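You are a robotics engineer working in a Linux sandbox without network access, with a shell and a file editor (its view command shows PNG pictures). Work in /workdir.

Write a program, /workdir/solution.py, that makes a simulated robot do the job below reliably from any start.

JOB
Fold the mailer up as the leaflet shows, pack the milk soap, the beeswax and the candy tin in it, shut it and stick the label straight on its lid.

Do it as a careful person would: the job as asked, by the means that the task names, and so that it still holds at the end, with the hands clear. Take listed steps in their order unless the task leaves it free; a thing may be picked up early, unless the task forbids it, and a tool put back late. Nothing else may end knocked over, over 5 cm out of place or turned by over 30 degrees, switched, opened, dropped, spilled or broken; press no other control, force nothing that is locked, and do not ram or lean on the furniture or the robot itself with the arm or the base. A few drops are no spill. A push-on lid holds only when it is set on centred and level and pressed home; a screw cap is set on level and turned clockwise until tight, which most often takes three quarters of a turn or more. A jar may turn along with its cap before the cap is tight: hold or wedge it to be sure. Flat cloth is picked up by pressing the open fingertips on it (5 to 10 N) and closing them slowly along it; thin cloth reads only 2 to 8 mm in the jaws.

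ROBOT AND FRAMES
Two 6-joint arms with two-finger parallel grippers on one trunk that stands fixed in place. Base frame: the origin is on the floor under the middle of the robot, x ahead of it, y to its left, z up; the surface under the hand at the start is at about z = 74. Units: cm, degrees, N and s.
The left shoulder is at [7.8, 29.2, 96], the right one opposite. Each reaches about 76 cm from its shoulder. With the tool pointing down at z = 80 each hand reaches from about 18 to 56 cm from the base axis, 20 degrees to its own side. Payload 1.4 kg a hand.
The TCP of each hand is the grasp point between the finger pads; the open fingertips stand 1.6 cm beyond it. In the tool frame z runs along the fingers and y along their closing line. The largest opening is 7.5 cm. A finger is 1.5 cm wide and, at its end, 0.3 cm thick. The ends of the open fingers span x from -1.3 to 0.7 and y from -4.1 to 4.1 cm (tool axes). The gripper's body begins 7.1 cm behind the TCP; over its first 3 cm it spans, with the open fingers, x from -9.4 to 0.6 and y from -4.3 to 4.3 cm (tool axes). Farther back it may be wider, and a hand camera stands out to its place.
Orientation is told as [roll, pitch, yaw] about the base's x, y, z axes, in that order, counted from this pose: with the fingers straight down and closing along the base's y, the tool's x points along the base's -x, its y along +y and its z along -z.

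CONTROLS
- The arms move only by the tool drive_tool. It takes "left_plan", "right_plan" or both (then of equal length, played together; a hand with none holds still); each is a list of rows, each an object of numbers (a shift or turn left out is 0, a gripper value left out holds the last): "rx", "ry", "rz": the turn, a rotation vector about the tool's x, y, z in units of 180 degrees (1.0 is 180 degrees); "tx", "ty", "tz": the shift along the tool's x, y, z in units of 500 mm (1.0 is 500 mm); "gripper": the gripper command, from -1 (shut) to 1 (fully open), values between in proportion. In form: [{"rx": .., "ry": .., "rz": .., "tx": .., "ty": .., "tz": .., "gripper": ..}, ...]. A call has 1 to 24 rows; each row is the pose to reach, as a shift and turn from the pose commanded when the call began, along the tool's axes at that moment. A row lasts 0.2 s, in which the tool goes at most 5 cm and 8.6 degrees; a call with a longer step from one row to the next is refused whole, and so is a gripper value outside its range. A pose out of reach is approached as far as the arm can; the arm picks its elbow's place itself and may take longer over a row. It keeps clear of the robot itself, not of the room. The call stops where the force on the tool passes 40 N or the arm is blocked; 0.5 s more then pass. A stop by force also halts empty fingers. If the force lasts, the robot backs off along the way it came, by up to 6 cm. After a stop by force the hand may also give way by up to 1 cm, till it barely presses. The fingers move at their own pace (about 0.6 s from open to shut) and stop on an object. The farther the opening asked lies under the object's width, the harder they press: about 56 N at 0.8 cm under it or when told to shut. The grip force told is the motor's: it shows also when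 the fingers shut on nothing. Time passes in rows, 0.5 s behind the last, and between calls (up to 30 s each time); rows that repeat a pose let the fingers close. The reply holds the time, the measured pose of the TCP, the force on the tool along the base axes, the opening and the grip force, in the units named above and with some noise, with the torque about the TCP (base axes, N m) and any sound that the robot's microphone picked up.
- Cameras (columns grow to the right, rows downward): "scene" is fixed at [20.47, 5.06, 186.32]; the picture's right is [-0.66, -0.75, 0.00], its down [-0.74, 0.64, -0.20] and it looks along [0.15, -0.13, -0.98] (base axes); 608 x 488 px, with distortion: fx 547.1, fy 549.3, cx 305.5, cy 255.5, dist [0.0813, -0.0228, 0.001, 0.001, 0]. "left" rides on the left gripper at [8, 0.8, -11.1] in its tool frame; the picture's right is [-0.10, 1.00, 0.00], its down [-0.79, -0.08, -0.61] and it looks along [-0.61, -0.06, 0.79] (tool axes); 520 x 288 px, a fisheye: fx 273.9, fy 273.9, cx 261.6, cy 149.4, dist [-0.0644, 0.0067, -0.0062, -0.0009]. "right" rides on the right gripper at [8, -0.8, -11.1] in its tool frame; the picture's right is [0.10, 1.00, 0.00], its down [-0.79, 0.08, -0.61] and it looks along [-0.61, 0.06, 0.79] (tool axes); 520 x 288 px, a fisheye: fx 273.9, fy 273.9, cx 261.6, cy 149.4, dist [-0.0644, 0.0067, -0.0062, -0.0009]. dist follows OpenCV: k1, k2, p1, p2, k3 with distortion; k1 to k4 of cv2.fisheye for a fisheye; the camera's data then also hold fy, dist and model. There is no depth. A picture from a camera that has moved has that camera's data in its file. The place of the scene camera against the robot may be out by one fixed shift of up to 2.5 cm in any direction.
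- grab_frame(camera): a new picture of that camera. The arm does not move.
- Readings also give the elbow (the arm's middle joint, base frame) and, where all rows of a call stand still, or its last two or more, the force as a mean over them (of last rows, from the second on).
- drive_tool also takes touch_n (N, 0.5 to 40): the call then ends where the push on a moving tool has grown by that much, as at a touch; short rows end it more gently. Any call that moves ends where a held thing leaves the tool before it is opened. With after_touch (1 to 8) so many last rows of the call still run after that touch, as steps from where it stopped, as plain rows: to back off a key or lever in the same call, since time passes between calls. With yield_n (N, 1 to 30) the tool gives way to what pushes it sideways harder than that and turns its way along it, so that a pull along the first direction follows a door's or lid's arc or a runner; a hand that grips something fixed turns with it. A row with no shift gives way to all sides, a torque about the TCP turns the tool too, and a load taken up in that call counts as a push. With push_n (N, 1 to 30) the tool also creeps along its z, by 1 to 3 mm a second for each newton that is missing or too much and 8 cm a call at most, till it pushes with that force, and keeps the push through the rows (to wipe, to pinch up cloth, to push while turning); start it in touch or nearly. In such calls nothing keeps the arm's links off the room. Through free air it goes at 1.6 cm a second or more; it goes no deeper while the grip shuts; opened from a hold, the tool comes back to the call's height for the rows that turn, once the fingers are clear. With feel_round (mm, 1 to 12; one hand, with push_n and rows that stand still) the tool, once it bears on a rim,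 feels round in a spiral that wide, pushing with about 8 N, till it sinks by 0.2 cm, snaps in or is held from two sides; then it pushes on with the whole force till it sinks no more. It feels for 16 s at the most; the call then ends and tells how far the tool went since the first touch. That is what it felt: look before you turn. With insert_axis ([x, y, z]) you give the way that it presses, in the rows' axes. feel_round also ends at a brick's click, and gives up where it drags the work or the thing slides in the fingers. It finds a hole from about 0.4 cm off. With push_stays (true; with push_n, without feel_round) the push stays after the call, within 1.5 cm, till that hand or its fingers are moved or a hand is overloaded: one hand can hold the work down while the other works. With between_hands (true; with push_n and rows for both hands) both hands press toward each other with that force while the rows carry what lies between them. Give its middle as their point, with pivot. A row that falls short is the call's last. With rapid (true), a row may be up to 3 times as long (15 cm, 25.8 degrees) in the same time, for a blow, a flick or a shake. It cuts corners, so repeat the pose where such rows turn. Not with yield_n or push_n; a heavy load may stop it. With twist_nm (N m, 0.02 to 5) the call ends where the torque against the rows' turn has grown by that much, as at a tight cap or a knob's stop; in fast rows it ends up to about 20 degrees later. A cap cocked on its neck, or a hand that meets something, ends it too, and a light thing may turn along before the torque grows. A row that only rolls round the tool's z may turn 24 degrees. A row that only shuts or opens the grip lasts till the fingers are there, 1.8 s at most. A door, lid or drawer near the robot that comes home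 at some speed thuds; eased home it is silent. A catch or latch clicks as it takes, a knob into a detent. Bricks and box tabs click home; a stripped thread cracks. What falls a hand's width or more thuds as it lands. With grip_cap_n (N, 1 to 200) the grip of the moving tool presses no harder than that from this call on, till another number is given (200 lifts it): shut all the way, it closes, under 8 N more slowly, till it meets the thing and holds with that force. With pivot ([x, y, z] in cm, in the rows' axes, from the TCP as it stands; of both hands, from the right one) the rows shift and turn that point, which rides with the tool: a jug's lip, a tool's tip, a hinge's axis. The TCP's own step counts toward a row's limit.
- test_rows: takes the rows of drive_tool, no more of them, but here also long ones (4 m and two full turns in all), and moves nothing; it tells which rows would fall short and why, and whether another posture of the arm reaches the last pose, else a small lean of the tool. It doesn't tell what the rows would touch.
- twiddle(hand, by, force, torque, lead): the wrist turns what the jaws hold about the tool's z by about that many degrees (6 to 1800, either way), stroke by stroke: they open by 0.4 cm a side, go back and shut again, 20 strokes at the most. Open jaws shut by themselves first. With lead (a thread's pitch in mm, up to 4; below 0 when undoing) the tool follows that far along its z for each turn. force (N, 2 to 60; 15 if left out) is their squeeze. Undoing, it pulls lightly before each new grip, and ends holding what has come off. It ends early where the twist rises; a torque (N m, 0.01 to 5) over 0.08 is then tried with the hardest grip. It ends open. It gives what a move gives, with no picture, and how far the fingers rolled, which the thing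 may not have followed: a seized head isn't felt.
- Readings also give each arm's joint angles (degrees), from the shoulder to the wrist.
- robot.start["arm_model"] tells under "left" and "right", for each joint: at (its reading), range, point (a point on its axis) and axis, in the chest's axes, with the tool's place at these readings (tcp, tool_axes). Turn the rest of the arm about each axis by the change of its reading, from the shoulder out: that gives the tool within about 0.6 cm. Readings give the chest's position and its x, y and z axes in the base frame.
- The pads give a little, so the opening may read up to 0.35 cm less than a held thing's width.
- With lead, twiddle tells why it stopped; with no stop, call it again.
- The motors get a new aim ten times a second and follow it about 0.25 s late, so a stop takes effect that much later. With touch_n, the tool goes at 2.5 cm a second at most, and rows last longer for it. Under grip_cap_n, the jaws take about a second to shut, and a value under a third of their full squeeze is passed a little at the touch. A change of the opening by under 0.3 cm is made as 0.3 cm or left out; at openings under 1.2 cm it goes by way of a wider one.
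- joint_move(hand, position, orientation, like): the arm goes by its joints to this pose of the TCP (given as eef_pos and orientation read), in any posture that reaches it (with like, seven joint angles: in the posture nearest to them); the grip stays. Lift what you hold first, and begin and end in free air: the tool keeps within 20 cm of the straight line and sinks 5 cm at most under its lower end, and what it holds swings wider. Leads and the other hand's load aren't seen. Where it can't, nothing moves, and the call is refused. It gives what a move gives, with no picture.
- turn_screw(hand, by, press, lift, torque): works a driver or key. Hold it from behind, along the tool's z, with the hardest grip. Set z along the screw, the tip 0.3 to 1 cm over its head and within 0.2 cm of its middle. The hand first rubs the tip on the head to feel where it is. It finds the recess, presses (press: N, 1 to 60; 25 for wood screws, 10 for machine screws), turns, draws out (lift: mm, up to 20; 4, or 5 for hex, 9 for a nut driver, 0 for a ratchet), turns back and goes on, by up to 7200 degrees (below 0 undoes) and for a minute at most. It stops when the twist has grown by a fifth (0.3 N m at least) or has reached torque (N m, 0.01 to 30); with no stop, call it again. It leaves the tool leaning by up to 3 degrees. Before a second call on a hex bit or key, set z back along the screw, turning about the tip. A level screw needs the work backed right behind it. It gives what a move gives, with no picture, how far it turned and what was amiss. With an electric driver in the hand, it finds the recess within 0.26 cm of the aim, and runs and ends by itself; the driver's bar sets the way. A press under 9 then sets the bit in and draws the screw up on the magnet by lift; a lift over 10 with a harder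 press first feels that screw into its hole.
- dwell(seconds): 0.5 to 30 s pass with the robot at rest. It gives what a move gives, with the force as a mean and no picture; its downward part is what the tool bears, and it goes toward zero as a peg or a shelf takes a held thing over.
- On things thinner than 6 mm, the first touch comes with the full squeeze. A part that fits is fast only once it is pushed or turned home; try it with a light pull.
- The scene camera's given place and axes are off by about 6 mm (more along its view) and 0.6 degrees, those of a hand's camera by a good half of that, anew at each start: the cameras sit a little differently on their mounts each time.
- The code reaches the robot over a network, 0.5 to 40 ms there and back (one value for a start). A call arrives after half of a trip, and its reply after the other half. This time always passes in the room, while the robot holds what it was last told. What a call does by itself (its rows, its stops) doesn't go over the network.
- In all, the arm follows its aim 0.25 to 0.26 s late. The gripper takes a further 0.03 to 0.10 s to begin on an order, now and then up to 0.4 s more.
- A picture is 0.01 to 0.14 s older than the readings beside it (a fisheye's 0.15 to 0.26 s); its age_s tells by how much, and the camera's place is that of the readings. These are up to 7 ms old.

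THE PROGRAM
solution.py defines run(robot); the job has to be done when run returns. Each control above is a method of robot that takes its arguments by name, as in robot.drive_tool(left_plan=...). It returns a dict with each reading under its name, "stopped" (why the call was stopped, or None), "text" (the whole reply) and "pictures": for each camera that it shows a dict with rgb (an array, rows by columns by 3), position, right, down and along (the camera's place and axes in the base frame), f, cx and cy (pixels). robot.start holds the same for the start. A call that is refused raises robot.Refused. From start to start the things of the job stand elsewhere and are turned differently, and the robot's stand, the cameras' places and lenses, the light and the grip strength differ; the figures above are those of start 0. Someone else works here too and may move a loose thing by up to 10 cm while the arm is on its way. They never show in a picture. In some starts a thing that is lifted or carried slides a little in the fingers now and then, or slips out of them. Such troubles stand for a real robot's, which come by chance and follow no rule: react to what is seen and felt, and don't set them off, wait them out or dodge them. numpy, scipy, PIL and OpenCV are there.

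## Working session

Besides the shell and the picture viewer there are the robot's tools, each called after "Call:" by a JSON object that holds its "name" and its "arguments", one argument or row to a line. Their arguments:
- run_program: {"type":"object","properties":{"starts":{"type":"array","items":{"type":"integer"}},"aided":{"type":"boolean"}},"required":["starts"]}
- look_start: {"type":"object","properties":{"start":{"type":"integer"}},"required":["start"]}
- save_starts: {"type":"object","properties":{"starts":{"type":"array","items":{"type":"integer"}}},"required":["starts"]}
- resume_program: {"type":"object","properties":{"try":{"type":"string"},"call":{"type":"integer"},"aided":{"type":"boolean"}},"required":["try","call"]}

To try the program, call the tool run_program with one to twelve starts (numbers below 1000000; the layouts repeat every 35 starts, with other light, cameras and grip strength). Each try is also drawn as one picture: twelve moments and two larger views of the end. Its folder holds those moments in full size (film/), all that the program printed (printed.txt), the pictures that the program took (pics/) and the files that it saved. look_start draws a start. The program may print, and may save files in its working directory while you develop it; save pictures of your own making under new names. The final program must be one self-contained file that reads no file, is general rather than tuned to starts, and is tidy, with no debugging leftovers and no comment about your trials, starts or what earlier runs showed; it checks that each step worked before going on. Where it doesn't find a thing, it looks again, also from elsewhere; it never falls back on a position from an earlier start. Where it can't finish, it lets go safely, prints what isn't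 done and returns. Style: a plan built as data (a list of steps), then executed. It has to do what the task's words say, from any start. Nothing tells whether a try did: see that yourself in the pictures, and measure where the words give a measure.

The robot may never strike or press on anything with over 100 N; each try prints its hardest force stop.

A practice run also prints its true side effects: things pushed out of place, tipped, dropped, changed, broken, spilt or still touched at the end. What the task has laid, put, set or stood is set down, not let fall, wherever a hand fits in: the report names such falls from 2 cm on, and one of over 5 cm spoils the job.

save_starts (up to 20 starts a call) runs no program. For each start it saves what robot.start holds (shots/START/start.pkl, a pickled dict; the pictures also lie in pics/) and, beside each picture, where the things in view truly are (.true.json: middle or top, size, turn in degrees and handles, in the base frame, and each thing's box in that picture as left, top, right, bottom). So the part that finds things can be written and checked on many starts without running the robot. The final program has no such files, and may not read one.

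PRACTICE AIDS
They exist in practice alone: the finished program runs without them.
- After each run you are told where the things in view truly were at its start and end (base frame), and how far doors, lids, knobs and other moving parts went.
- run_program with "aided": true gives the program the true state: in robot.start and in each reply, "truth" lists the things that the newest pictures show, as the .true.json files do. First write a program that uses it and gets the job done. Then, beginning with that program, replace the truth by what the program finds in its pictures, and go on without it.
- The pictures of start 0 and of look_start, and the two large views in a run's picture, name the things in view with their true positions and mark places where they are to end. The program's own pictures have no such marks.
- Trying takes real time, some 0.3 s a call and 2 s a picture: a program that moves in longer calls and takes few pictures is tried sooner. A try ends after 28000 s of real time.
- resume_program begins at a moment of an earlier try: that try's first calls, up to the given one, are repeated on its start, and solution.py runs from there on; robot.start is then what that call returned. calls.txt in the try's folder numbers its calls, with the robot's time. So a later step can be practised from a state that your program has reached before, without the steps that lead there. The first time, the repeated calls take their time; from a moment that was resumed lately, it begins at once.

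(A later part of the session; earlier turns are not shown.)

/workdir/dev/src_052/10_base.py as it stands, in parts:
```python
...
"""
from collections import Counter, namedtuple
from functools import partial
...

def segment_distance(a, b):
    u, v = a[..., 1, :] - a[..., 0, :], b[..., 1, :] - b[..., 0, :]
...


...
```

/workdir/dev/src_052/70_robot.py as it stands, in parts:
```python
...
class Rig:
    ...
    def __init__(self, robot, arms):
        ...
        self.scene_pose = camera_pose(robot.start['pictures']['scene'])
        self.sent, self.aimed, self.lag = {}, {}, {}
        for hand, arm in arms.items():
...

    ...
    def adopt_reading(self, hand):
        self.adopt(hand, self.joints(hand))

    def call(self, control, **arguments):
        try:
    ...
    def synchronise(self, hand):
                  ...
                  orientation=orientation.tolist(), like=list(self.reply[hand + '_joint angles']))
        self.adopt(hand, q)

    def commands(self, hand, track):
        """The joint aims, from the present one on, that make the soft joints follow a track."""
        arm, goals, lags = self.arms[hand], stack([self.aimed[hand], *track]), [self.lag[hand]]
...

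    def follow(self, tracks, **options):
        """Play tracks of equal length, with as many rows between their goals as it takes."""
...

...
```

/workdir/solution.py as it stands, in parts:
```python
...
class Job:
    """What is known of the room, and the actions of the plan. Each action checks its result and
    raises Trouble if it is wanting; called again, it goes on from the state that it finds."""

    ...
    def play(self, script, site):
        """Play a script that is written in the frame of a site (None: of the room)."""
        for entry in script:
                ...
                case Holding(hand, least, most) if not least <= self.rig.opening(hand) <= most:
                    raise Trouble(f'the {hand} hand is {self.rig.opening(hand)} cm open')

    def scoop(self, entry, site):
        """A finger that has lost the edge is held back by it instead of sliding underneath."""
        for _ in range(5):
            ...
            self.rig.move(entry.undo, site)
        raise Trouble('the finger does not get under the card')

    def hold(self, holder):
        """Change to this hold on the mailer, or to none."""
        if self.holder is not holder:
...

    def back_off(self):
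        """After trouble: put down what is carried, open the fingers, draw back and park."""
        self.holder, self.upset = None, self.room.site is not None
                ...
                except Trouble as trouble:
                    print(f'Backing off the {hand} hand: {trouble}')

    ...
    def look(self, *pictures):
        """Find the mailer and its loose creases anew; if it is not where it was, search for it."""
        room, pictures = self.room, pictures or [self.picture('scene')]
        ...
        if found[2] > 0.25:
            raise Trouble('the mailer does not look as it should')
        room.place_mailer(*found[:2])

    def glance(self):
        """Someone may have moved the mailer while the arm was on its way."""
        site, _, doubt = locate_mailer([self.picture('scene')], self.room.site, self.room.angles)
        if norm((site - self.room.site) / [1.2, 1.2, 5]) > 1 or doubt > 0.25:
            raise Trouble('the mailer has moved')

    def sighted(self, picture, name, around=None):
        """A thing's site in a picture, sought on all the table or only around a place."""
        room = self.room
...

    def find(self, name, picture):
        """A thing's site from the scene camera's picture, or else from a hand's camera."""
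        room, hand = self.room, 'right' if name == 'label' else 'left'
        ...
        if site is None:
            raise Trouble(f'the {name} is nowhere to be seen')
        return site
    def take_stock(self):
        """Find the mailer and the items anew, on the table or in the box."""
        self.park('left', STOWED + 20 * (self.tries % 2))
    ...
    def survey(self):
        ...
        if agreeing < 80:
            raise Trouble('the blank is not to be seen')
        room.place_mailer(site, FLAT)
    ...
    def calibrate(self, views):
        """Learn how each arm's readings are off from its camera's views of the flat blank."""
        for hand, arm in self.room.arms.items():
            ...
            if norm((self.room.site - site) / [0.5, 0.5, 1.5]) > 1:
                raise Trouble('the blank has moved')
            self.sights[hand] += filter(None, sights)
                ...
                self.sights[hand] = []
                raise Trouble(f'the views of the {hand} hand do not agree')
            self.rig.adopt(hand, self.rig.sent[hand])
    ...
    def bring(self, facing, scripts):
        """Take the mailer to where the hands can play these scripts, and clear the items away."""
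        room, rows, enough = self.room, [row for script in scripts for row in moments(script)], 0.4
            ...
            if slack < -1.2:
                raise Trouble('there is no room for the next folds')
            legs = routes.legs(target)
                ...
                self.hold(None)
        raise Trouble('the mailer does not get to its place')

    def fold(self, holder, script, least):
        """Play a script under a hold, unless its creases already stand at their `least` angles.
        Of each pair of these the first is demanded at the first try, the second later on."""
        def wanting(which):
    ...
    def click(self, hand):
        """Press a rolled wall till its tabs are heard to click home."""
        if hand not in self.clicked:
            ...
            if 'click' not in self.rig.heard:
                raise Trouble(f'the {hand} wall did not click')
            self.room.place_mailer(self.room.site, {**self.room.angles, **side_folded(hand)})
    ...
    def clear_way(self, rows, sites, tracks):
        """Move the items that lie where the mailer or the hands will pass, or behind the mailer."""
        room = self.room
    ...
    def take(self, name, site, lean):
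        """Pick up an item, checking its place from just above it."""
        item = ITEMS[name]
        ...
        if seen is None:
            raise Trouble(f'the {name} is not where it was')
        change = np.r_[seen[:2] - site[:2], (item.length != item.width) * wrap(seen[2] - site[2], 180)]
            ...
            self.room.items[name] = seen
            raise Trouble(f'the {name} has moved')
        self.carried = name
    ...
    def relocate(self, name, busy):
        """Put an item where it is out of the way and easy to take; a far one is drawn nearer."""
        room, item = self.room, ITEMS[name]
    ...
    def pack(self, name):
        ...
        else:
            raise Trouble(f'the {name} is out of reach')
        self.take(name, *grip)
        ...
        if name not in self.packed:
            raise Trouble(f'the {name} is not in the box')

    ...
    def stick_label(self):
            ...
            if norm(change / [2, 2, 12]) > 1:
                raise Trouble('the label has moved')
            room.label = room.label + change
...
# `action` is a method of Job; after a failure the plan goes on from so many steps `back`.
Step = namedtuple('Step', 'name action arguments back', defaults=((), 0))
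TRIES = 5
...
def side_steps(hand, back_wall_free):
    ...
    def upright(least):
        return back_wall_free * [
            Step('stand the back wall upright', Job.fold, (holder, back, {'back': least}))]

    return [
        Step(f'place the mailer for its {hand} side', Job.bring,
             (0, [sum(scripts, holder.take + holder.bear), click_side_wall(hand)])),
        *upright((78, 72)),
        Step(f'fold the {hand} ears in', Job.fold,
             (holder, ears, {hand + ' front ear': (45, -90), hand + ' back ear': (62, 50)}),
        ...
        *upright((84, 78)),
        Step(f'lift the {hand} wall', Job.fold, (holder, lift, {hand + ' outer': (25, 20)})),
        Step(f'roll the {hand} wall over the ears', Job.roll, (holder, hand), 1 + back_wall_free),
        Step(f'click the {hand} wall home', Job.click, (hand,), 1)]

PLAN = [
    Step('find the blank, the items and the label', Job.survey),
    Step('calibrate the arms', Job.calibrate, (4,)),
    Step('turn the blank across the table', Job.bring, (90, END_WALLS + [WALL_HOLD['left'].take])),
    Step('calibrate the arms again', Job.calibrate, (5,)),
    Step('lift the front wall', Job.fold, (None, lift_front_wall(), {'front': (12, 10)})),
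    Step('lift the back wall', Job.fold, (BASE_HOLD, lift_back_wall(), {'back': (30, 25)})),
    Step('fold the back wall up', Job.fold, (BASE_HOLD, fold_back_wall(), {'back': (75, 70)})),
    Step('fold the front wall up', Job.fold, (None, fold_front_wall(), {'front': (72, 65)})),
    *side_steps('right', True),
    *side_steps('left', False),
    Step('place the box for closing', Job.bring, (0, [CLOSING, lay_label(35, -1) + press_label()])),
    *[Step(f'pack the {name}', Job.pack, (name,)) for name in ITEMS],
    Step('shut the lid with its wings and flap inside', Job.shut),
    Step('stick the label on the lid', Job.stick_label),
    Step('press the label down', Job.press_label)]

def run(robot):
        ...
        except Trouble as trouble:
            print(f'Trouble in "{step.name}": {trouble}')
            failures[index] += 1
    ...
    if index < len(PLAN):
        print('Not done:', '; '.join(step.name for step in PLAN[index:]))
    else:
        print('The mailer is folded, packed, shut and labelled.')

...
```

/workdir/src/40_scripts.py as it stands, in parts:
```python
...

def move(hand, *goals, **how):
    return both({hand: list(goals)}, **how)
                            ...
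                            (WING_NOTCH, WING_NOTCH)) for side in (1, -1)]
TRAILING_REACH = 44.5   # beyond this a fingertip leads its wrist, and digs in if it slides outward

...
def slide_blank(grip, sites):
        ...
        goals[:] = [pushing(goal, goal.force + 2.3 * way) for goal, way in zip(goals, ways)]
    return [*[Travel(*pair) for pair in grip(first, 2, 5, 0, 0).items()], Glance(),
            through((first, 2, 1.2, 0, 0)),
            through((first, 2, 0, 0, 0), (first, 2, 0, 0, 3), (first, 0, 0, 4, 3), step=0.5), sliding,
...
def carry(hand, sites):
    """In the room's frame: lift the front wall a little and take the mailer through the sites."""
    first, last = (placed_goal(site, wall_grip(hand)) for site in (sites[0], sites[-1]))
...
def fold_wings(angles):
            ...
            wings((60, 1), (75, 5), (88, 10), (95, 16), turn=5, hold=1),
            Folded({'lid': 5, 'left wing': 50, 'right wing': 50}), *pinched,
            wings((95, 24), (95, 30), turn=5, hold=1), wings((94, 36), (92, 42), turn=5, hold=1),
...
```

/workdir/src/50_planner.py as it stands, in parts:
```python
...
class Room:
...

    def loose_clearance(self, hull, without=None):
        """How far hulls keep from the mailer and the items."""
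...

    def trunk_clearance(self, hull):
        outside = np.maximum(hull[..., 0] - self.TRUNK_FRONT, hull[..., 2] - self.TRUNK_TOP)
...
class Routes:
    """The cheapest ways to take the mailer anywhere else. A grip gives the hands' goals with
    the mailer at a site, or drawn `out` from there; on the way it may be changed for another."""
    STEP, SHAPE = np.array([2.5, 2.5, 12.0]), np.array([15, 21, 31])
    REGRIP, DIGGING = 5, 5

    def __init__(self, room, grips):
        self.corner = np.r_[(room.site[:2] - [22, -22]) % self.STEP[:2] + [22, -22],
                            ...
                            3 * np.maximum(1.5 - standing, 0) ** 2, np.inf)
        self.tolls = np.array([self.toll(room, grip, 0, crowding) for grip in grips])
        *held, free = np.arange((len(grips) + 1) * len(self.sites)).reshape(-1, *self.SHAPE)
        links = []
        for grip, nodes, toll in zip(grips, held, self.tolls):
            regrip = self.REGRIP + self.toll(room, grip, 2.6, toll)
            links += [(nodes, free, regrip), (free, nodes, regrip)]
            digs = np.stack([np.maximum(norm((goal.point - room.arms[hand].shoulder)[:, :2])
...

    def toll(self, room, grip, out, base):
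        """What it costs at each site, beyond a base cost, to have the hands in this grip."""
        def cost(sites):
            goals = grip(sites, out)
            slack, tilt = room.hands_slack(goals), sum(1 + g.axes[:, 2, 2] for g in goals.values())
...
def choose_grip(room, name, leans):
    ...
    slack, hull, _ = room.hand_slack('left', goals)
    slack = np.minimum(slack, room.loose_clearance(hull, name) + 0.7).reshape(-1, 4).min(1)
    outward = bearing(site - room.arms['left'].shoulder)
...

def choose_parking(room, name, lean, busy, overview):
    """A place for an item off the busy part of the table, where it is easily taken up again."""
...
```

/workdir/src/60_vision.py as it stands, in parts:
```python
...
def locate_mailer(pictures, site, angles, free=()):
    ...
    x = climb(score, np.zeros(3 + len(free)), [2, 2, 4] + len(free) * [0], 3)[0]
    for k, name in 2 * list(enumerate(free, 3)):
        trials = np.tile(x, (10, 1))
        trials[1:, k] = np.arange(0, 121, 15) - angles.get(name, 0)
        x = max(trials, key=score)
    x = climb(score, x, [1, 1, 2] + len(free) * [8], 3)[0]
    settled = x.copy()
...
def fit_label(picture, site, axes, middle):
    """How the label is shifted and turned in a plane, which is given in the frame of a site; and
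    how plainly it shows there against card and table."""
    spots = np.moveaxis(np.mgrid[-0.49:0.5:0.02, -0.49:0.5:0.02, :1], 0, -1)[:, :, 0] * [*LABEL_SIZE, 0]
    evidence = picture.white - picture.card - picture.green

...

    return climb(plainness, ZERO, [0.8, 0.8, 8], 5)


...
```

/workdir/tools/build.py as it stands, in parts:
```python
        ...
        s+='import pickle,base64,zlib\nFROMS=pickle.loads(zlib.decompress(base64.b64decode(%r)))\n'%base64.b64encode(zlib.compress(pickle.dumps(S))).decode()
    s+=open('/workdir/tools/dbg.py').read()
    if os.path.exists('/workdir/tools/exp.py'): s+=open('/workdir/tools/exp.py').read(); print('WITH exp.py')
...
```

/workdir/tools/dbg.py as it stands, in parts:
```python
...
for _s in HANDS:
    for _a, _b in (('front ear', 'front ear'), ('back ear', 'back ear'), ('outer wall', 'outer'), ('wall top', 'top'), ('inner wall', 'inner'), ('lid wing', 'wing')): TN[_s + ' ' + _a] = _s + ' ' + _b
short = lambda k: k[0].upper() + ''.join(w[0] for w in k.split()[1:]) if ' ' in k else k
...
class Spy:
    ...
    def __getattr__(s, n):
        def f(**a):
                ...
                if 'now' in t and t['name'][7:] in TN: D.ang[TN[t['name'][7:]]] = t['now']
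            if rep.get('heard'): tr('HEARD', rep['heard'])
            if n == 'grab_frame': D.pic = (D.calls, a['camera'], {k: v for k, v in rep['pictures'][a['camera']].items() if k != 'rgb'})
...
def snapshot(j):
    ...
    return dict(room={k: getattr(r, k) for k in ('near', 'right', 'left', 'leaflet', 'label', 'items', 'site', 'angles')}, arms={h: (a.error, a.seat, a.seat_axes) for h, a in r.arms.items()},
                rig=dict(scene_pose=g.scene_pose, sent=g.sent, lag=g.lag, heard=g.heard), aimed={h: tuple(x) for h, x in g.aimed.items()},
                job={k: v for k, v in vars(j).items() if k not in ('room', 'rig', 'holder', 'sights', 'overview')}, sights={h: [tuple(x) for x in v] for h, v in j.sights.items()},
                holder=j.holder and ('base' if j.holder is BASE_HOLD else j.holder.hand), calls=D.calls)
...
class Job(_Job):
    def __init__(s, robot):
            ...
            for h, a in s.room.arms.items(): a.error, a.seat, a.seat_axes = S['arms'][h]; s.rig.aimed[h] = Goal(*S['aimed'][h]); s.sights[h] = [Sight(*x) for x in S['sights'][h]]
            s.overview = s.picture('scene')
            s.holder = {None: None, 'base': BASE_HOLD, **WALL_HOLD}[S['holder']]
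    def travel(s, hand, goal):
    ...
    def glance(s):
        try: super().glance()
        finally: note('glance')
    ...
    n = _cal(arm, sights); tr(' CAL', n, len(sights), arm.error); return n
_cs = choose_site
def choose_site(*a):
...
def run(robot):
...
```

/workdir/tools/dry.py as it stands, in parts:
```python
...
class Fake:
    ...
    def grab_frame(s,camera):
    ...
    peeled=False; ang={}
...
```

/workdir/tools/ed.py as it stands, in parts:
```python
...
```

View /workdir/dev/v.jpg

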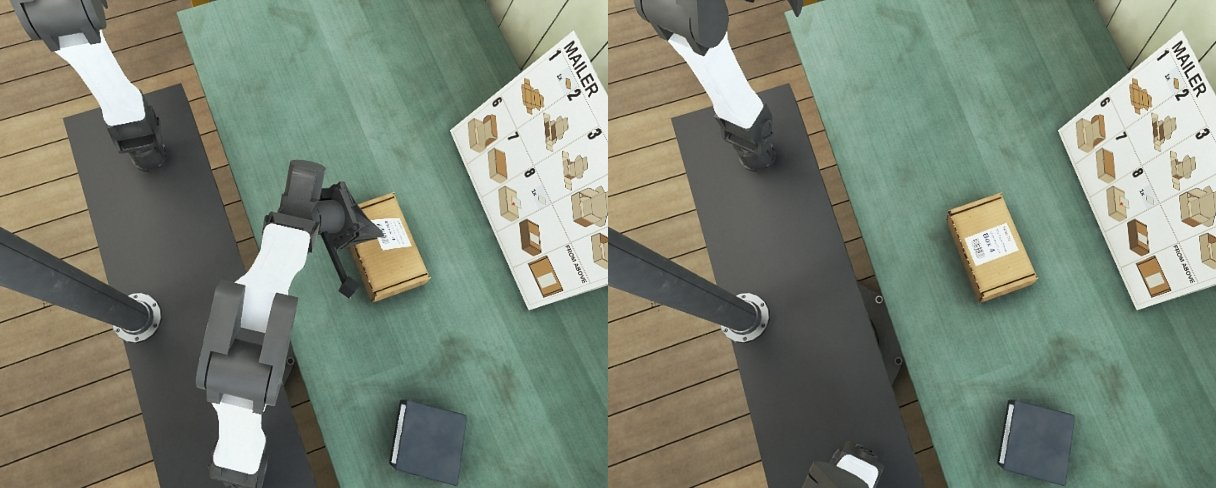

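```bash
cd /workdir; cat > /tmp/e6.py <<'EOF'
exec(open('/workdir/tools/ed.py').read())
B='10_base.py'
sub(B,"from collections import Counter, namedtuple","import re\nfrom collections import Counter, namedtuple")
# ---- vision
sub(V,'''    """How the label is shifted and turned in a plane, which is given in the frame of a site; and
    how plainly it shows there against card and table."""
    spots = np.moveaxis(np.mgrid[-0.49:0.5:0.02, -0.49:0.5:0.02, :1], 0, -1)[:, :, 0] * [*LABEL_SIZE, 0]
''','''    """How the label is shifted and turned from where it should be in a plane, which is given in
    the frame of a site; None if it is not there."""
    shares = np.linspace(-0.49, 0.49, 50)
    spots = np.stack(np.meshgrid(shares, shares, 0), -1)[:, :, 0] * [*LABEL_SIZE, 0]
''')
sub(V,"""    return climb(plainness, ZERO, [0.8, 0.8, 8], 5)
""","""    change, plain = climb(plainness, ZERO, [0.8, 0.8, 8], 5)
    return change if plain > 0.4 and norm(change / [4, 4, 60]) < 1 else None
""")
sub(V,"""    for k, name in 2 * list(enumerate(free, 3)):
        trials = np.tile(x, (10, 1))
        trials[1:, k] = np.arange(0, 121, 15) - angles.get(name, 0)
        x = max(trials, key=score)
""","""    for names in 2 * [('lid', name) if name == 'tuck' else (name,) for name in free]:
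        sweep = list(product(*[np.arange(0, 121, 15) - angles.get(name, 0) for name in names]))
        trials = np.tile(x, (len(sweep) + 1, 1))
        trials[1:, [3 + free.index(name) for name in names]] = sweep
        x = max(trials, key=score)
""")
# ---- planner
between(P,"    def loose_clearance(","    def trunk_clearance(",'''    def loose_clearance(self, hull, without=None, leeway=0.0):
        """How far hulls keep from the mailer, and from the items but for some leeway."""
        points = hull_points(hull, 6)
        distance = self.card.query(points, distance_upper_bound=10)[0]
        for name in self.items.keys() - {without}:
            apart = block_distance(points, self.items[name], ITEMS[name][:3])
            distance = np.minimum(distance, apart + leeway)
        return (distance.min(-1) - HULL_RADIUS).min(-1)

''')
sub(P,"room.loose_clearance(hull, name) + 0.7)","room.loose_clearance(hull, name, 1.3) - 0.6)")
sub(P,'''    """The cheapest ways to take the mailer anywhere else. A grip gives the hands' goals with
    the mailer at a site, or drawn `out` from there; on the way it may be changed for another."""''','''    """The cheapest ways to take the mailer anywhere else. A grip gives the hands' goals with the
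    mailer at a site; on the way it may be changed for another, by way of its `approaches`."""''')
sub(P,"def __init__(self, room, grips):","def __init__(self, room, grips, approaches, failures):")
sub(P,"self.toll(room, grip, 0, crowding)","self.toll(room, grip, (), crowding)")
sub(P,"""        for grip, nodes, toll in zip(grips, held, self.tolls):
            regrip = self.REGRIP + self.toll(room, grip, 2.6, toll)
""","""        for grip, nodes, toll, failed in zip(grips, held, self.tolls, failures):
            regrip = np.max([self.toll(room, grip, pose, toll) for pose in approaches], 0)
            regrip += self.REGRIP + self.FAILURE * failed
""")
sub(P,"REGRIP, DIGGING = 5, 5","REGRIP, DIGGING, FAILURE = 5, 5, 25")
sub(P,"def toll(self, room, grip, out, base):","def toll(self, room, grip, pose, base):")
sub(P,"goals = grip(sites, out)","goals = grip(sites, *pose)")
sub(P,"def choose_parking(",'''def first_roomy(choices, slack_of):
    """The first choice that has slack enough, or else the one with the most; and its slack."""
    best = None, -np.inf
    for choice in choices:
        best = max(best, (choice, slack_of(choice)), key=lambda pair: pair[1])
        if best[1] >= 0.3:
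            break
    return best


def choose_rake(room, name):
    """The site of a far item, turned away from the shoulder, and the script that draws it nearer."""
    site = np.r_[room.items[name][:2], bearing(room.items[name] - room.arms['left'].shoulder)]

    def slack_of(script):
        goals = placed_goal(site, stack([row['left'] for row in moments(script)]))
        slack, hull, _ = room.hand_slack('left', goals)
        return np.minimum(slack, room.loose_clearance(hull, name, 3)).min()

    scripts = [rake(ITEMS[name], *way) for way in product((25, 35, 45, 55, 62), (1, -1))]
    return site, first_roomy(scripts, slack_of)[0]


def choose_laying(room, hold):
    """The pitch at which the label is laid on the lid in this hold, and the slack."""
    return first_roomy((30, 35, 25, 42, 20),
                       lambda pitch: room.slack(moments(lay_label(hold, pitch)), room.site).min())


def choose_peeling(room, failures):
    """A hold in which the label can be laid, and the pitch and the pull to peel it off with."""
    slacks = {hold: choose_laying(room, hold)[1]
              for hold in map(LabelHold._make, product(range(-30, 31, 10), (-1, 1)))}
    holds = [hold for hold, slack in slacks.items() if slack >= min(0.2, max(slacks.values()))]
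    ways = sorted(product(holds, range(12, 53, 8), (8, 4, 1)),
                  key=lambda way: abs(way[0].yaw) / 2 + abs(way[1] - 22) - way[2] + 20 * failures[way[:2]])
    return first_roomy(ways, lambda way: room.slack(moments(peel_label(*way)), room.label,
                                                    PAST_FINGERS).min())[0]


def choose_parking(''')
# ---- robot
sub(R,"self.sent, self.aimed, self.lag = {}, {}, {}","self.sent, self.aimed, self.lag, self.unsure = {}, {}, {}, set()")
sub(R,"""        self.adopt(hand, self.joints(hand))
""","""        self.adopt(hand, self.joints(hand))
        self.unsure.add(hand)
""")
sub(R,"""        self.adopt(hand, q)

    def commands""","""        self.adopt(hand, q)
        self.unsure.discard(hand)

    def commands""")
between(R,"    def follow(","    def move(",'''    def plan_rows(self, hand, q, widths):
        """The rows that take a hand from its present aim through these joint readings."""
        tcp, axes = self.tool_poses(hand, np.r_[[self.sent[hand]], q])
        values = np.c_[(tcp[1:] - tcp[0]) @ axes[0] / 50, turn_between(axes[0], axes[1:]) / 180,
                       np.clip(np.divide(widths, 3.75) - 1, -1, 1)]
        self.sent[hand] = q[-1]
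        return [dict(zip(ROW_KEYS, row)) for row in values.tolist()]

    def follow(self, tracks, slips=3, **options):
        """Play tracks of equal length, with as many rows between their goals as it takes. The
        robot stops both hands when card slides out from between the fingers; that is most often
        meant, so they go on, and the scripts themselves check what has to be held."""
        before = dict(self.aimed)
        aims, counts = {hand: self.commands(hand, track) for hand, track in tracks.items()}, []
        for hand, q in aims.items():
            tcp, axes = self.tool_poses(hand, q)
            counts += [norm(np.diff(tcp, axis=0)) / ROW_SHIFT, abs(np.diff(q, axis=0)).max(1) / 9,
                       norm(turn_between(axes[:-1], axes[1:])) / ROW_TURN]
        counts = np.max(counts, 0).astype(int) + 1
        rows = [(k, share) for k, count in enumerate(counts)
                for share in np.arange(1, count + 1) / count]
        for first in range(0, len(rows), ROWS_A_CALL):
            index, share = map(np.array, zip(*rows[first:first + ROWS_A_CALL]))
            plans = {hand + '_plan': self.plan_rows(
                hand, q[index] + share[:, None] * (q[index + 1] - q[index]),
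                [tracks[hand][k].width for k in index]) for hand, q in aims.items()}
            try:
                self.call('drive_tool', **plans, **options)
            except Trouble as trouble:
                if not slips or 'left the tool' not in str(trouble):
                    raise
                row = re.search(r'row (\\d+)', str(trouble))
                reached = index[:int(row[1]) if row else None][-1]
                return self.follow({hand: tracks.get(hand, len(counts) * [before[hand]])[reached:]
                                    for hand in HANDS}, slips - 1)

''')
EOF
python3 /tmp/e6.py; cat > src/80_job.py <<'EOF'
# ---------------------------------------------------------------- the job

RESTING, STOWED = 45, 85   # how far an arm swings out: clear of the mailer, or of the whole table
BOX_LEANS = (30, 26, 34, 22, 38)
ANY_LEAN = range(0, 51, 5)
NUDGE = np.array([1.2, 1.2, 5])   # a site that changes by more than this has moved


class Job:
    """What is known of the room, and the actions of the plan. Each action checks its result and
    raises Trouble if it is wanting; called again, it goes on from the state that it finds."""

    def __init__(self, robot):
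        self.room = Room()
        self.rig = Rig(robot, self.room.arms)
        self.sights = {hand: [] for hand in HANDS}
        self.holder, self.held_at, self.carried, self.label_hold = None, None, None, None
        self.packed, self.clicked, self.failed_grips = [], [], Counter()
        self.overview, self.loose, self.tries = None, (), 0
        self.upset = self.closing = False

    def angle(self, crease):
        return self.room.angles.get(crease, 0)

    # ------------------------------------------------------------ moving

    def travel(self, hand, goal):
        start = self.rig.aimed[hand]
        if norm(goal.point - start.point) + norm(turn_between(goal.axes, start.axes)) > 0.5:
            others = self.rig.hulls(OTHER[hand])
            self.rig.follow({hand: find_way(self.room, hand, start, goal, others, self.tries)})

    def park(self, hand, swing=RESTING):
        self.travel(hand, self.room.arms[hand].parked(swing, self.rig.aimed[hand].width))

    def rest(self):
        for hand in HANDS:
            if not (self.holder and self.holder.hand == hand):
                self.park(hand)
                if hand in self.rig.unsure:
                    self.rig.synchronise(hand)

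    def play(self, script, site):
        """Play a script that is written in the frame of a site (None: of the room)."""
        for entry in script:
            match entry:
                case Move():
                    self.rig.move(entry, site)
                case Travel(hand, None):
                    self.park(hand)
                case Travel(hand, goal):
                    self.travel(hand, goal if site is None else placed_goal(site, goal))
                case Scoop():
                    self.scoop(entry, site)
                case Seat(moves) if 'click' not in self.rig.heard:
                    self.play(moves, site)
                case Wait(seconds):
                    self.rig.call('dwell', seconds=seconds)
                case Folded(angles):
                    self.room.place_mailer(self.room.site, {**self.room.angles, **angles})
                case Glance():
                    self.glance()
                case Holding(hand, least, most) if not least <= self.rig.opening(hand) <= most:
                    raise Trouble(f'the {hand} hand is {self.rig.opening(hand)} cm open')

    def scoop(self, entry, site):
        """A finger that has lost the edge is held back by it instead of sliding underneath."""
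        for _ in range(5):
            self.play(entry.moves, site)
            lag = self.rig.aimed[entry.hand].point - self.rig.contact(entry.hand)
            if lag @ frame(site)[0] @ entry.ahead < 1.1:
                return
            self.rig.move(entry.undo, site)
        raise Trouble('the finger does not get under the card')

    def hold(self, holder):
        """Change to this hold on the mailer, or to none."""
        if self.holder is not holder:
            if self.holder:
                self.play(self.holder.leave, self.held_at)
                self.holder = None
            self.rest()
            if holder:
                self.play(holder.take, self.room.site)
                self.holder, self.held_at = holder, self.room.site

    def back_off(self):
        """After trouble: put down what is carried, open the fingers, draw back and park."""
        self.holder, self.upset = None, self.room.site is not None
        for action, hand in product((self.unload, self.draw_back, self.park, self.rig.synchronise), HANDS):
            try:
                action(hand)
            except Trouble as trouble:
                print(f'Backing off the {hand} hand: {trouble}')

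    def unload(self, hand):
        if hand == 'left' and self.carried in ITEMS:
            holding, self.carried = held(ITEMS[self.carried]), None
            self.rig.call('dwell', seconds=1)
            if self.rig.opening(hand) > holding.least:
                goal = pushing(self.rig.aimed[hand], ZERO)
                lowered = shifted(goal, UP * (TABLE + 0.9 - goal.point[2]))
                self.rig.move(move(hand, lowered, step=0.8, touch_n=20))

    def draw_back(self, hand):
        goal = pushing(self.rig.aimed[hand], ZERO)
        if goal.point[2] < TABLE + 22 and not (hand == 'right' and self.carried == 'label'):
            opened = goal._replace(width=min(self.rig.opening(hand) + 1.2, 7.5))
            self.rig.move(move(hand, goal, opened, hold=2))
            self.rig.move(move(hand, shifted(opened, UP - 6 * goal.axes[:, 2]), step=1.5))

    # ------------------------------------------------------------ looking

    def picture(self, camera):
        data, pose, _ = self.rig.frame(camera)
        picture = Picture(data, *pose)
        picture.keep_to_table(self.room)
        return picture

    def look(self, *pictures):
        """Find the mailer and its loose creases anew; if it is not where it was, search for it."""
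        room, pictures = self.room, pictures or [self.picture('scene')]
        found = locate_mailer(pictures, room.site, room.angles, self.loose)
        if found[2] > 0.08:
            site = search_mailer(pictures[0], room.site, room.angles)
            found = min(found, locate_mailer(pictures, site, room.angles, self.loose),
                        key=lambda state: state[2])
        if found[2] > 0.25:
            raise Trouble('the mailer does not look as it should')
        room.place_mailer(*found[:2])

    def glance(self):
        """Someone may have moved the mailer while the arm was on its way."""
        picture = self.picture('scene')
        site, _, doubt = locate_mailer([picture], self.room.site, self.room.angles)
        if norm((site - self.room.site) / NUDGE) > 1 or doubt > 0.25:
            raise Trouble('the mailer has moved')
        return picture

    def sighted(self, picture, name, around=None):
        """A thing's site in a picture, sought on all the table or only around a place."""
        room, steepness = self.room, unit(picture.position - GRID)[..., 2]
        x, y = GRID[..., 0] - room.near, GRID[..., 1]
        where = (x > 0) & (x < 50) & (y > room.right) & (y < room.left) & (room.off_leaflet(GRID) > 1)
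        if around is None:
            where &= steepness > 0.45
        else:
            where &= (steepness > 0.25) & (norm(GRID[..., :2] - around[:2]) < 16)
        if name == 'label':
            return find_label(picture, where)
        return find_item(picture, name, where & (norm(GRID[..., :2] - room.site[:2]) > 9))

    def find(self, name, picture):
        """A thing's site from the scene camera's picture, or else from a hand's camera."""
        room, hand = self.room, 'right' if name == 'label' else 'left'
        aims = [room.items[name]] if name in room.items else []
        aims += [(room.near + x, SIGN[hand] * y) for x, y in product((12, 34, 23), (46, 28, 10))]
        site = self.sighted(picture, name)
        for aim in aims:
            if site is None:
                self.travel(hand, overlook(room, hand, [*aim[:2], TABLE]))
                site = self.sighted(self.picture(hand), name)
        if site is None:
            raise Trouble(f'the {name} is nowhere to be seen')
        return site

    def take_stock(self):
        """Find the mailer and the items anew, on the table or in the box."""
        self.park('left', STOWED + 20 * (self.tries % 2))
        picture = self.picture('scene')
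        self.look(picture)
        if len(self.clicked) == 2 and not self.closing:
            self.packed = [name for name in ITEMS if shows_in_box(picture, name, self.room.site)]
        self.room.items = {name: self.find(name, picture) for name in ITEMS if name not in self.packed}
        self.upset = False

    def survey(self):
        room, rig = self.room, self.rig
        for hand in HANDS:
            rig.synchronise(hand)
        for hand in sorted(HANDS, key=lambda hand: -SIGN[hand] * rig.aimed[hand].point[1]):
            self.park(hand, STOWED + (0, 20, -20)[self.tries % 3])
        data = rig.frame('scene')[0]
        picture = Picture(data, *camera_pose(data))
        find_table(picture, room)
        picture.keep_to_table(room)
        site, rig.scene_pose, agreeing = seat_scene_camera(picture, find_blank(picture)[0])
        if agreeing < 80:
            raise Trouble('the blank is not to be seen')
        room.place_mailer(site, FLAT)
        picture = self.overview = Picture(data, *rig.scene_pose)
        find_table(picture, room)
        find_leaflet(picture, room, site)
        room.label = self.find('label', picture)
        room.items = {name: self.find(name, picture) for name in ITEMS}

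    def calibrate(self, views):
        """Learn how each arm's readings are off from its camera's views of the flat blank."""
        for hand, arm in self.room.arms.items():
            site, sights, fresh = self.room.site, self.sights[hand], []
            for goal in choose_views(self.room, hand, at_site(site, 5 * X[None])[0],
                                     views + min(self.tries, 3), [sight.q for sight in sights]):
                self.travel(hand, goal)
                fresh.append(sight_of_blank(*self.rig.frame(hand), self.room))
            self.park(hand)
            self.look()
            if norm((self.room.site - site) / [0.5, 0.5, 1.5]) > 1:
                raise Trouble('the blank has moved')
            sights += filter(None, fresh)
            if len(sights) < 3 or calibrate(arm, sights) < 0.7 * len(sights):
                sights.clear()
                raise Trouble(f'the views of the {hand} hand do not agree')
            self.rig.adopt(hand, self.rig.sent[hand])

    # ------------------------------------------------------------ folding

    def grips(self):
        """The grips, by name, in which the mailer can be moved as it now is; and their approaches."""
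        if self.room.angles:
            return {hand: partial(by_front_wall, hand) for hand in HANDS}, [(2.6,)]
        return {(k, spin): partial(in_notches, self.room.arms, notches, spin)
                for k, notches in enumerate(NOTCH_PAIRS) for spin in (60, -30)}, NOTCH_APPROACH

    def bring(self, facing, scripts):
        """Take the mailer to where the hands can play these scripts, and clear the items away."""
        room, rows = self.room, [row for script in scripts for row in moments(script)]
        if self.angle('lid') > 20:
            return
        for attempt in range(7):
            slack = min(room.slack(rows, room.site).min(), room.mailer_slack(room.site[None])[0])
            if slack >= 0.4:
                return self.clear_way(rows, [room.site], [])
            grips, approaches = self.grips()
            names, grips = zip(*grips.items())
            routes = Routes(room, grips, approaches, [self.failed_grips[name] for name in names])
            target, best = choose_site(room, rows, facing, routes)
            if best < -1.2 - 0.3 * self.tries:
                raise Trouble('there is no room for the next folds')
            if slack >= min(best - 0.5, 0.3 - 0.1 * attempt):
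                return self.clear_way(rows, [room.site], [])
            legs = routes.legs(target)
            self.clear_way(rows, np.concatenate([sites for _, sites in legs]),
                           [pair for k, sites in legs for pair in grips[k](sites).items()])
            k, sites = legs[0]
            self.shift(names[k], grips[k], sites)
        raise Trouble('the mailer does not get to its place')

    def shift(self, name, grip, sites):
        """Take the mailer through the sites in one grip, and see where it has got to."""
        room = self.room
        self.failed_grips[name] += 1
        if room.angles:
            self.hold(WALL_HOLD[name])
            self.play(carry(name, sites), None)
            self.held_at = sites[-1]
        else:
            self.rest()
            self.play(slide_blank(grip, sites), None)
        self.failed_grips[name] -= 1
        room.place_mailer(sites[-1], room.angles)
        self.loose = ('back',) if room.angles else ()
        self.rest()
        self.look()
        if self.holder and norm((room.site - self.held_at) / NUDGE) > 1:
            self.hold(None)

    def fold(self, holder, script, least):
        """Play a script under a hold, unless its creases already stand at their `least` angles.
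        Of each pair of these the first is demanded at the first try, the second later on."""
        def wanting(which):
            return [name for name, angles in least.items() if self.angle(name) < angles[which]]

        if not wanting(0):
            return
        if self.tries and holder and holder is not BASE_HOLD:
            self.bring(0, [holder.take + holder.bear + script])
        self.hold(holder)
        if holder and not self.rig.aimed[holder.hand].force.any():
            self.play(holder.bear, self.held_at)
        self.loose = tuple(dict.fromkeys(['back', *least]))
        self.play(script, self.room.site)
        self.rest()
        self.look()
        for name in wanting(min(self.tries, 1)):
            raise Trouble(f'the {name} stands at only {self.angle(name):.0f} degrees')

    def crease(self, holder, write, wall, least):
        self.fold(holder, write(self.angle(wall)), {wall: least})

    def roll(self, holder, hand):
        script = roll_side_wall(hand, curled=hand + ' top' in self.room.angles)
        self.fold(holder, script, {hand + ' outer': (80, 78)})

    def click(self, hand):
        """Press a rolled wall till its tabs are heard to click home."""
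        if hand in self.clicked:
            return
        self.hold(None)
        self.look()
        self.play((reseat_tabs(hand) if self.tries else []) + click_side_wall(hand), self.room.site)
        self.rest()
        self.loose = ('back', hand + ' outer')
        self.look()
        if self.angle(hand + ' outer') < 78:
            self.rig.heard = ''
        if 'click' not in self.rig.heard:
            raise Trouble(f'the {hand} wall did not click')
        self.room.place_mailer(self.room.site, {**self.room.angles, **side_folded(hand)})
        self.clicked.append(hand)
        self.rig.heard = ''

    # ------------------------------------------------------------ the items

    def clear_way(self, rows, sites, tracks):
        """Move the items that lie where the mailer or the hands will pass, or behind the mailer."""
        room = self.room
        tracks = tracks + [(hand, placed_goal(sites[-1], stack([row[hand] for row in rows if hand in row])))
                           for hand in HANDS]
        card = at_site(sites, surface_points(room.angles, 3.0)).reshape(-1, 3)
        behind = GRID[::4, ::4][GRID[::4, ::4, 1] < sites[-1][1] + 14]
        busy = KDTree(np.r_[trodden(room, tracks), card[card[:, 2] < TABLE + 3], behind][:, :2])

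        def helps(name):
            now = busy.query(room.items[name][:2])[0]
            return (now < ITEMS[name].length / 2 + 1.5
                    and now + 2 < busy.query(choose_parking(room, name, 30, busy, self.overview)[:2])[0])

        for _ in range(len(room.items) + 2):
            names = list(filter(helps, room.items))
            if names:
                self.hold(None)
                self.relocate(min(names, key=lambda name: not choose_grip(room, name, ANY_LEAN)), busy)

    def take(self, name, site, lean):
        """Pick up an item, checking its place from just above it."""
        item = ITEMS[name]
        self.play([Travel('left', item_grip(item, lean, 8))], site)
        seen = self.sighted(self.picture('left'), name, site)
        if seen is None and self.tries % 3 < 2:
            raise Trouble(f'the {name} is not where it was')
        change = ZERO if seen is None else site_change(site, seen) * [1, 1, item.length != item.width]
        if norm(change / [3, 3, 25]) > 1:
            self.room.items[name] = seen
            raise Trouble(f'the {name} has moved')
        self.carried = name
        del self.room.items[name]
        self.play(pick_up(item, lean, min(15 + 5 * self.tries, 30)), site + change)

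    def relocate(self, name, busy):
        """Put an item where it is out of the way and easy to take; a far one is drawn nearer."""
        room = self.room
        grip = choose_grip(room, name, ANY_LEAN)
        if grip:
            parking = choose_parking(room, name, grip[1], busy, self.overview)
            self.take(name, *grip)
            self.play(set_down(ITEMS[name], grip[1]), parking)
            self.carried, room.items[name] = None, parking
        else:
            site, script = choose_rake(room, name)
            self.play(script, site)
        self.take_stock()

    def pack(self, name):
        room = self.room
        if name in self.packed:
            return
        self.hold(None)
        self.rest()
        for _ in range(3):
            grip = choose_grip(room, name, BOX_LEANS)
            if grip:
                break
            self.relocate(name, room.surroundings())
        else:
            raise Trouble(f'the {name} is out of reach')
        self.take(name, *grip)
        self.play(put_in(ITEMS[name], grip[1]), room.site)
        self.carried = None
        self.take_stock()
        if name not in self.packed:
            raise Trouble(f'the {name} is not in the box')

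    # ------------------------------------------------------------ the lid

    def look_at_lid(self):
        """From above alone, the angles of the lid and of its flap cannot be told apart."""
        self.rest()
        self.travel('right', overlook(self.room, 'right', frame(self.room.site)[1] + 7 * UP, 90, 55, 36))
        side_view = self.picture('right')
        self.park('right')
        self.look(self.picture('scene'), side_view)

    def wings_inside(self):
        return self.angle('lid') > 25 and min(self.angle(hand + ' wing') for hand in HANDS) > 76

    def flap_inside(self):
        x, _, z = on_panel('tuck', self.room.angles, *PANELS['tuck'].outline[0])
        return x > -WALL_X - 1 and z < LID_TOP - 1

    def fold_wings(self):
        self.hold(None)
        if self.closing:
            self.look_at_lid()
        self.closing, self.loose = True, ('lid', 'tuck', 'left wing', 'right wing')
        if self.angle('lid') > 47 and not (self.wings_inside() and self.flap_inside()):
            self.play(raise_lid(self.room.angles), self.room.site)
            self.look_at_lid()
        if not self.wings_inside():
            self.play(fold_wings(self.room.angles), self.room.site)
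            self.look_at_lid()
        if not self.wings_inside():
            raise Trouble('the wings are not inside the walls')

    def shut(self):
        if self.flap_inside():
            lowering = [Travel('right', shifted(on_lid(60), 2 * UP)), Glance()]
        else:
            lowering = fold_tuck(self.room.angles) + lower_flap()
        self.play(lowering + press_lid(), self.room.site)
        self.look_at_lid()
        if not (self.wings_inside() and self.flap_inside()):
            raise Trouble('the wings and the flap are not all inside the box')
        if self.angle('lid') < 84:
            raise Trouble(f'the lid stands at only {self.angle("lid"):.0f} degrees')
        self.loose = ()

    # ------------------------------------------------------------ the label

    def labelled(self):
        """With both hands away: how the label lies on the lid, or None."""
        self.rest()
        picture = self.picture('scene')
        self.look(picture)
        return fit_label(picture, self.room.site, np.eye(3), LID_TOP * UP)

    def fetch_label(self):
        room = self.room
        if self.carried or self.label_hold and self.labelled() is not None:
            return
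        self.park('right', STOWED)
        room.label = self.find('label', self.picture('scene'))
        hold, pitch, pull = choose_peeling(room, self.failed_grips)
        self.failed_grips[hold, pitch] += 1
        approach, *peeling = peel_label(hold, pitch, pull)
        self.play([approach], room.label)
        seen = self.sighted(self.picture('right'), 'label')
        if seen is not None and norm(site_change(room.label, seen) / [3, 3, 20]) > 1 and not self.tries:
            raise Trouble('the label has moved')
        self.play(peeling, room.label)
        self.carried, self.label_hold = 'label', hold

    def lay_label(self):
        """Hold the label over the lid, see how it sits in the fingers and lay it to suit."""
        room = self.room
        if not self.carried:
            return
        pitch = choose_laying(room, self.label_hold)[0]
        approach, *laying = lay_label(self.label_hold, pitch)
        self.play([approach], room.site)
        change = fit_label(self.glance(), room.site, *label_over_lid(pitch, 3)[1:])
        self.carried = None
        if change is None:
            raise Trouble('the label is not in the fingers')
        site = room.site - change[2] * UP
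        self.play(laying, site - frame(site)[0] @ (change * [1, 1, 0]))
        if self.labelled() is None:
            self.carried = 'label'
            raise Trouble('the label has not stayed on the lid')

    def press_label(self):
        self.play(press_label(), self.room.site)
        change = self.labelled()
        if change is None:
            raise Trouble('the label is not on the lid')
        print(f'The label lies {norm(change[:2]):.1f} cm off the middle of the lid, '
              f'turned by {abs(change[2]):.0f} degrees.')


# ---------------------------------------------------------------- the plan

# `action` is a method of Job; after a failure the plan goes on from so many steps `back`.
Step = namedtuple('Step', 'name action arguments back', defaults=((), 0))
TRIES = 8

BASE_HOLD = base_hold()
WALL_HOLD = {hand: wall_hold(hand) for hand in HANDS}
END_WALLS = [lift_front_wall(), BASE_HOLD.bear + lift_back_wall() + fold_back_wall(),
             fold_front_wall(), WALL_HOLD['left'].take]
CLOSING = [fold_wings(OPEN_BOX), fold_tuck({'lid': 38}) + lower_flap() + press_lid(),
           lay_label(LabelHold(0, -1), 30) + press_label()]


def side_steps(hand, back_wall_free):
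    """The steps for one side. The back wall gives way until the first side holds it."""
    holder = WALL_HOLD[OTHER[hand]]
    ears, back, lift, roll = scripts = [write(hand) for write in (
        fold_ears, right_back_wall, lift_side_wall, roll_side_wall)]

    def upright(least):
        step = Step('stand the back wall upright', Job.fold, (holder, back, {'back': least}))
        return [step] if back_wall_free else []

    before, after = upright((78, 72)), upright((84, 78))
    return [
        Step(f'place the mailer for its {hand} side', Job.bring,
             (0, [sum(scripts, holder.take + holder.bear), click_side_wall(hand)])),
        *before,
        Step(f'fold the {hand} ears in', Job.fold,
             (holder, ears, {hand + ' front ear': (45, -90), hand + ' back ear': (62, 50)}),
             len(before)),
        *after,
        Step(f'lift the {hand} wall', Job.fold, (holder, lift, {hand + ' outer': (25, 20)})),
        Step(f'roll the {hand} wall over the ears', Job.roll, (holder, hand), 1 + len(after)),
        Step(f'click the {hand} wall home', Job.click, (hand,), 1)]


PLAN = [
    Step('find the blank, the items and the label', Job.survey),
    Step('calibrate the arms', Job.calibrate, (4,)),
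    Step('turn the blank across the table', Job.bring, (90, END_WALLS)),
    Step('calibrate the arms again', Job.calibrate, (5,)),
    Step('lift the front wall', Job.fold, (None, lift_front_wall(), {'front': (12, 10)})),
    Step('lift the back wall', Job.fold, (BASE_HOLD, lift_back_wall(), {'back': (30, 25)})),
    Step('fold the back wall up', Job.crease, (BASE_HOLD, fold_back_wall, 'back', (75, 70))),
    Step('fold the front wall up', Job.crease, (None, fold_front_wall, 'front', (72, 65))),
    *side_steps('right', back_wall_free=True),
    *side_steps('left', back_wall_free=False),
    Step('place the box for packing', Job.bring, (0, CLOSING)),
    *[Step(f'pack the {name}', Job.pack, (name,)) for name in ITEMS],
    Step('place the box for closing', Job.bring, (0, CLOSING)),
    Step('fold the wings in', Job.fold_wings, back=1),
    Step('shut the lid with its flap inside', Job.shut, back=1),
    Step('peel the label off', Job.fetch_label),
    Step('lay the label on the lid', Job.lay_label, back=1),
    Step('press the label down', Job.press_label)]


def run(robot):
    job, failures, index = Job(robot), Counter(), 0
    while index < len(PLAN) and failures[index] < TRIES:
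        step, job.tries = PLAN[index], failures[index]
        try:
            if job.upset:
                job.take_stock()
            step.action(job, *step.arguments)
            index += 1
        except Trouble as trouble:
            print(f'Trouble in "{step.name}": {trouble}')
            failures[index] += 1
            job.back_off()
            if failures[index] < TRIES:
                index -= step.back
    if index < len(PLAN):
        print('Not done:', '; '.join(step.name for step in PLAN[index:]))
    else:
        print('The mailer is folded, packed, shut and labelled.')
EOF
cat > /tmp/e7.py <<'EOF'
exec(open('/workdir/tools/ed.py').read())
sub('10_base.py',"def segment_distance(",'''def site_change(site, seen):
    """From one site to another, of a thing that looks the same when turned half round."""
    return np.r_[seen[:2] - site[:2], wrap(seen[2] - site[2], 180)]


def segment_distance(''')
sub(S,"TRAILING_REACH = 44.5","NOTCH_APPROACH = [(2, 5, 0, 0), (2, 1.2, 0, 0)]\nTRAILING_REACH = 44.5")
sub(S,"""    return [*[Travel(*pair) for pair in grip(first, 2, 5, 0, 0).items()], Glance(),
            through((first, 2, 1.2, 0, 0)),""","""    high, low = NOTCH_APPROACH
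    return [*[Travel(*pair) for pair in grip(first, *high).items()], Glance(), through((first, *low)),""")
EOF
python3 /tmp/e7.py
sed -i 's/try: super().glance()/try: return super().glance()/; s/rig=dict(scene_pose=g.scene_pose, sent=g.sent, lag=g.lag, heard=g.heard)/rig=dict(scene_pose=g.scene_pose, sent=g.sent, lag=g.lag, heard=g.heard, unsure=g.unsure)/' tools/dbg.py
python3 - <<'EOF'
import re
p='/workdir/tools/dbg.py'; s=open(p).read()
s=s.replace("if k not in ('room', 'rig', 'holder', 'sights', 'overview')}","if k not in ('room', 'rig', 'holder', 'sights', 'overview', 'label_hold', 'failed_grips')}, label_hold=j.label_hold and tuple(j.label_hold)")
s=s.replace("            s.overview = s.picture('scene')\n","            s.overview = s.picture('scene'); s.label_hold = S.get('label_hold') and LabelHold(*S['label_hold'])\n")
s=s.replace("_cs = choose_site","""_fl = fit_label
def fit_label(*a):
    r = _fl(*a); tr(' LABEL', r, 'expected', a[3], thing('label')); return r
_cp = choose_peeling
def choose_peeling(*a):
    r = _cp(*a); tr(' PEEL', tuple(r[0]), r[1:]); return r
_cs = choose_site""")
s=s.replace("            if rep.get('heard'):","            if rep.get('stopped') and 'left the tool' in rep['stopped']: tr('SLIP', rep['stopped'][:40], state())\n            if rep.get('heard'):")
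s=s.replace("if STOP > 24]","if STOP > 21]")
open(p,'w').write(s)
p='/workdir/tools/dry.py'; s=open(p).read()
s=s.replace("if fn=='bring': robot.site=site","if fn=='shift': robot.site=site")
s=s.replace("        d['rgb']=im; return","""        if s.peeled=='hand':
            _,ax,mid=label_over_lid(choose_laying(j.room,j.label_hold)[0],3); paint(at_site(site,np.c_[footprint(9,6),np.zeros(4)]@ax.T+mid),(240,240,245))
        if s.peeled=='lid': paint(box(site,9,6,6.6),(240,240,245))
        d['rgb']=im; return""")
s=s.replace("        if sys._getframe(1).f_code.co_name=='pack':","""        if sys._getframe(1).f_code.co_name=='fetch_label' and len(script)>1: s.F.peeled='hand'; print('   peel',[sys._getframe(1).f_locals[k] for k in ('hold','pitch','pull')])
        if sys._getframe(1).f_code.co_name=='lay_label' and len(script)>1: s.F.peeled='lid'
        if sys._getframe(1).f_code.co_name=='pack':""")
open(p,'w').write(s)
EOF
time python3 tools/dry.py "[0]" -v
```

```text
 find the blank, the items and the label      10s cpu  1.0 
 calibrate the arms                           51s cpu  2.6 
    take milk soap [ 46.05  25.65 -27.5 ] 30
    moved milk soap [46.5  50.   26.28]
    take beeswax [61.8 18.4 33.5] 30
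    moved beeswax [56.5  46.   17.58]
    take candy tin [34.  38.7 61. ] 30
    moved candy tin [60.5  36.    6.28]
    at [32.89  0.03 60.99]
    at [42.  6. 96.]
 turn the blank across the table             116s cpu 50.5 
 calibrate the arms again                     41s cpu  2.5 
 lift the front wall                          43s cpu  0.9 
 lift the back wall                           32s cpu  0.6 
 fold the back wall up                        24s cpu  0.4 
 fold the front wall up                       47s cpu  3.5 
    at [ 50.   2. -12.]
 place the mailer for its right side          16s cpu  3.5 
 stand the back wall upright                   0s cpu  0.0 
 fold the right ears in                       30s cpu  0.9 
 stand the back wall upright                  12s cpu  0.5 
 lift the right wall                          24s cpu  0.5 
 roll the right wall over the ears            28s cpu  0.6 
 click the right wall home                    28s cpu  1.0 
    at [48. -4.  6.]
 place the mailer for its left side           12s cpu  2.0 
 fold the left ears in                        31s cpu  0.9 
 lift the left wall                           24s cpu  0.5 
 roll the left wall over the ears             28s cpu  0.5 
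 click the left wall home                     28s cpu  1.0 
    at [44. -2.  0.]
 place the box for packing                     9s cpu  1.6 
    take milk soap [45.95 49.2  25.  ] 30
 pack the milk soap                           39s cpu  1.6 
    take beeswax [56.3 45.7 18. ] 30
 pack the beeswax                             32s cpu  1.4 
    take candy tin [60.2 35.9  8. ] 30
 pack the candy tin                           27s cpu  1.4 
 place the box for closing                     0s cpu  0.0 
 fold the wings in                            52s cpu  1.6 
 shut the lid with its flap inside            67s cpu  1.6 
   peel [LabelHold(yaw=-20, side=-1), 20, 8]
 peel the label off                           19s cpu  0.9 
 lay the label on the lid                     31s cpu  1.0 
The label lies 0.1 cm off the middle of the lid, turned by 0 degrees.
 press the label down                         33s cpu  0.5 
The mailer is folded, packed, shut and labelled.
== 0 sim 935s cpu 86s calls 378 pics 79 [42  6 96] [ 50   2 -12] [48 -4  6] [44 -2  0] [44 -2  0] mbc
real	1m26.675s
user	1m23.585s
sys	0m2.737s
```

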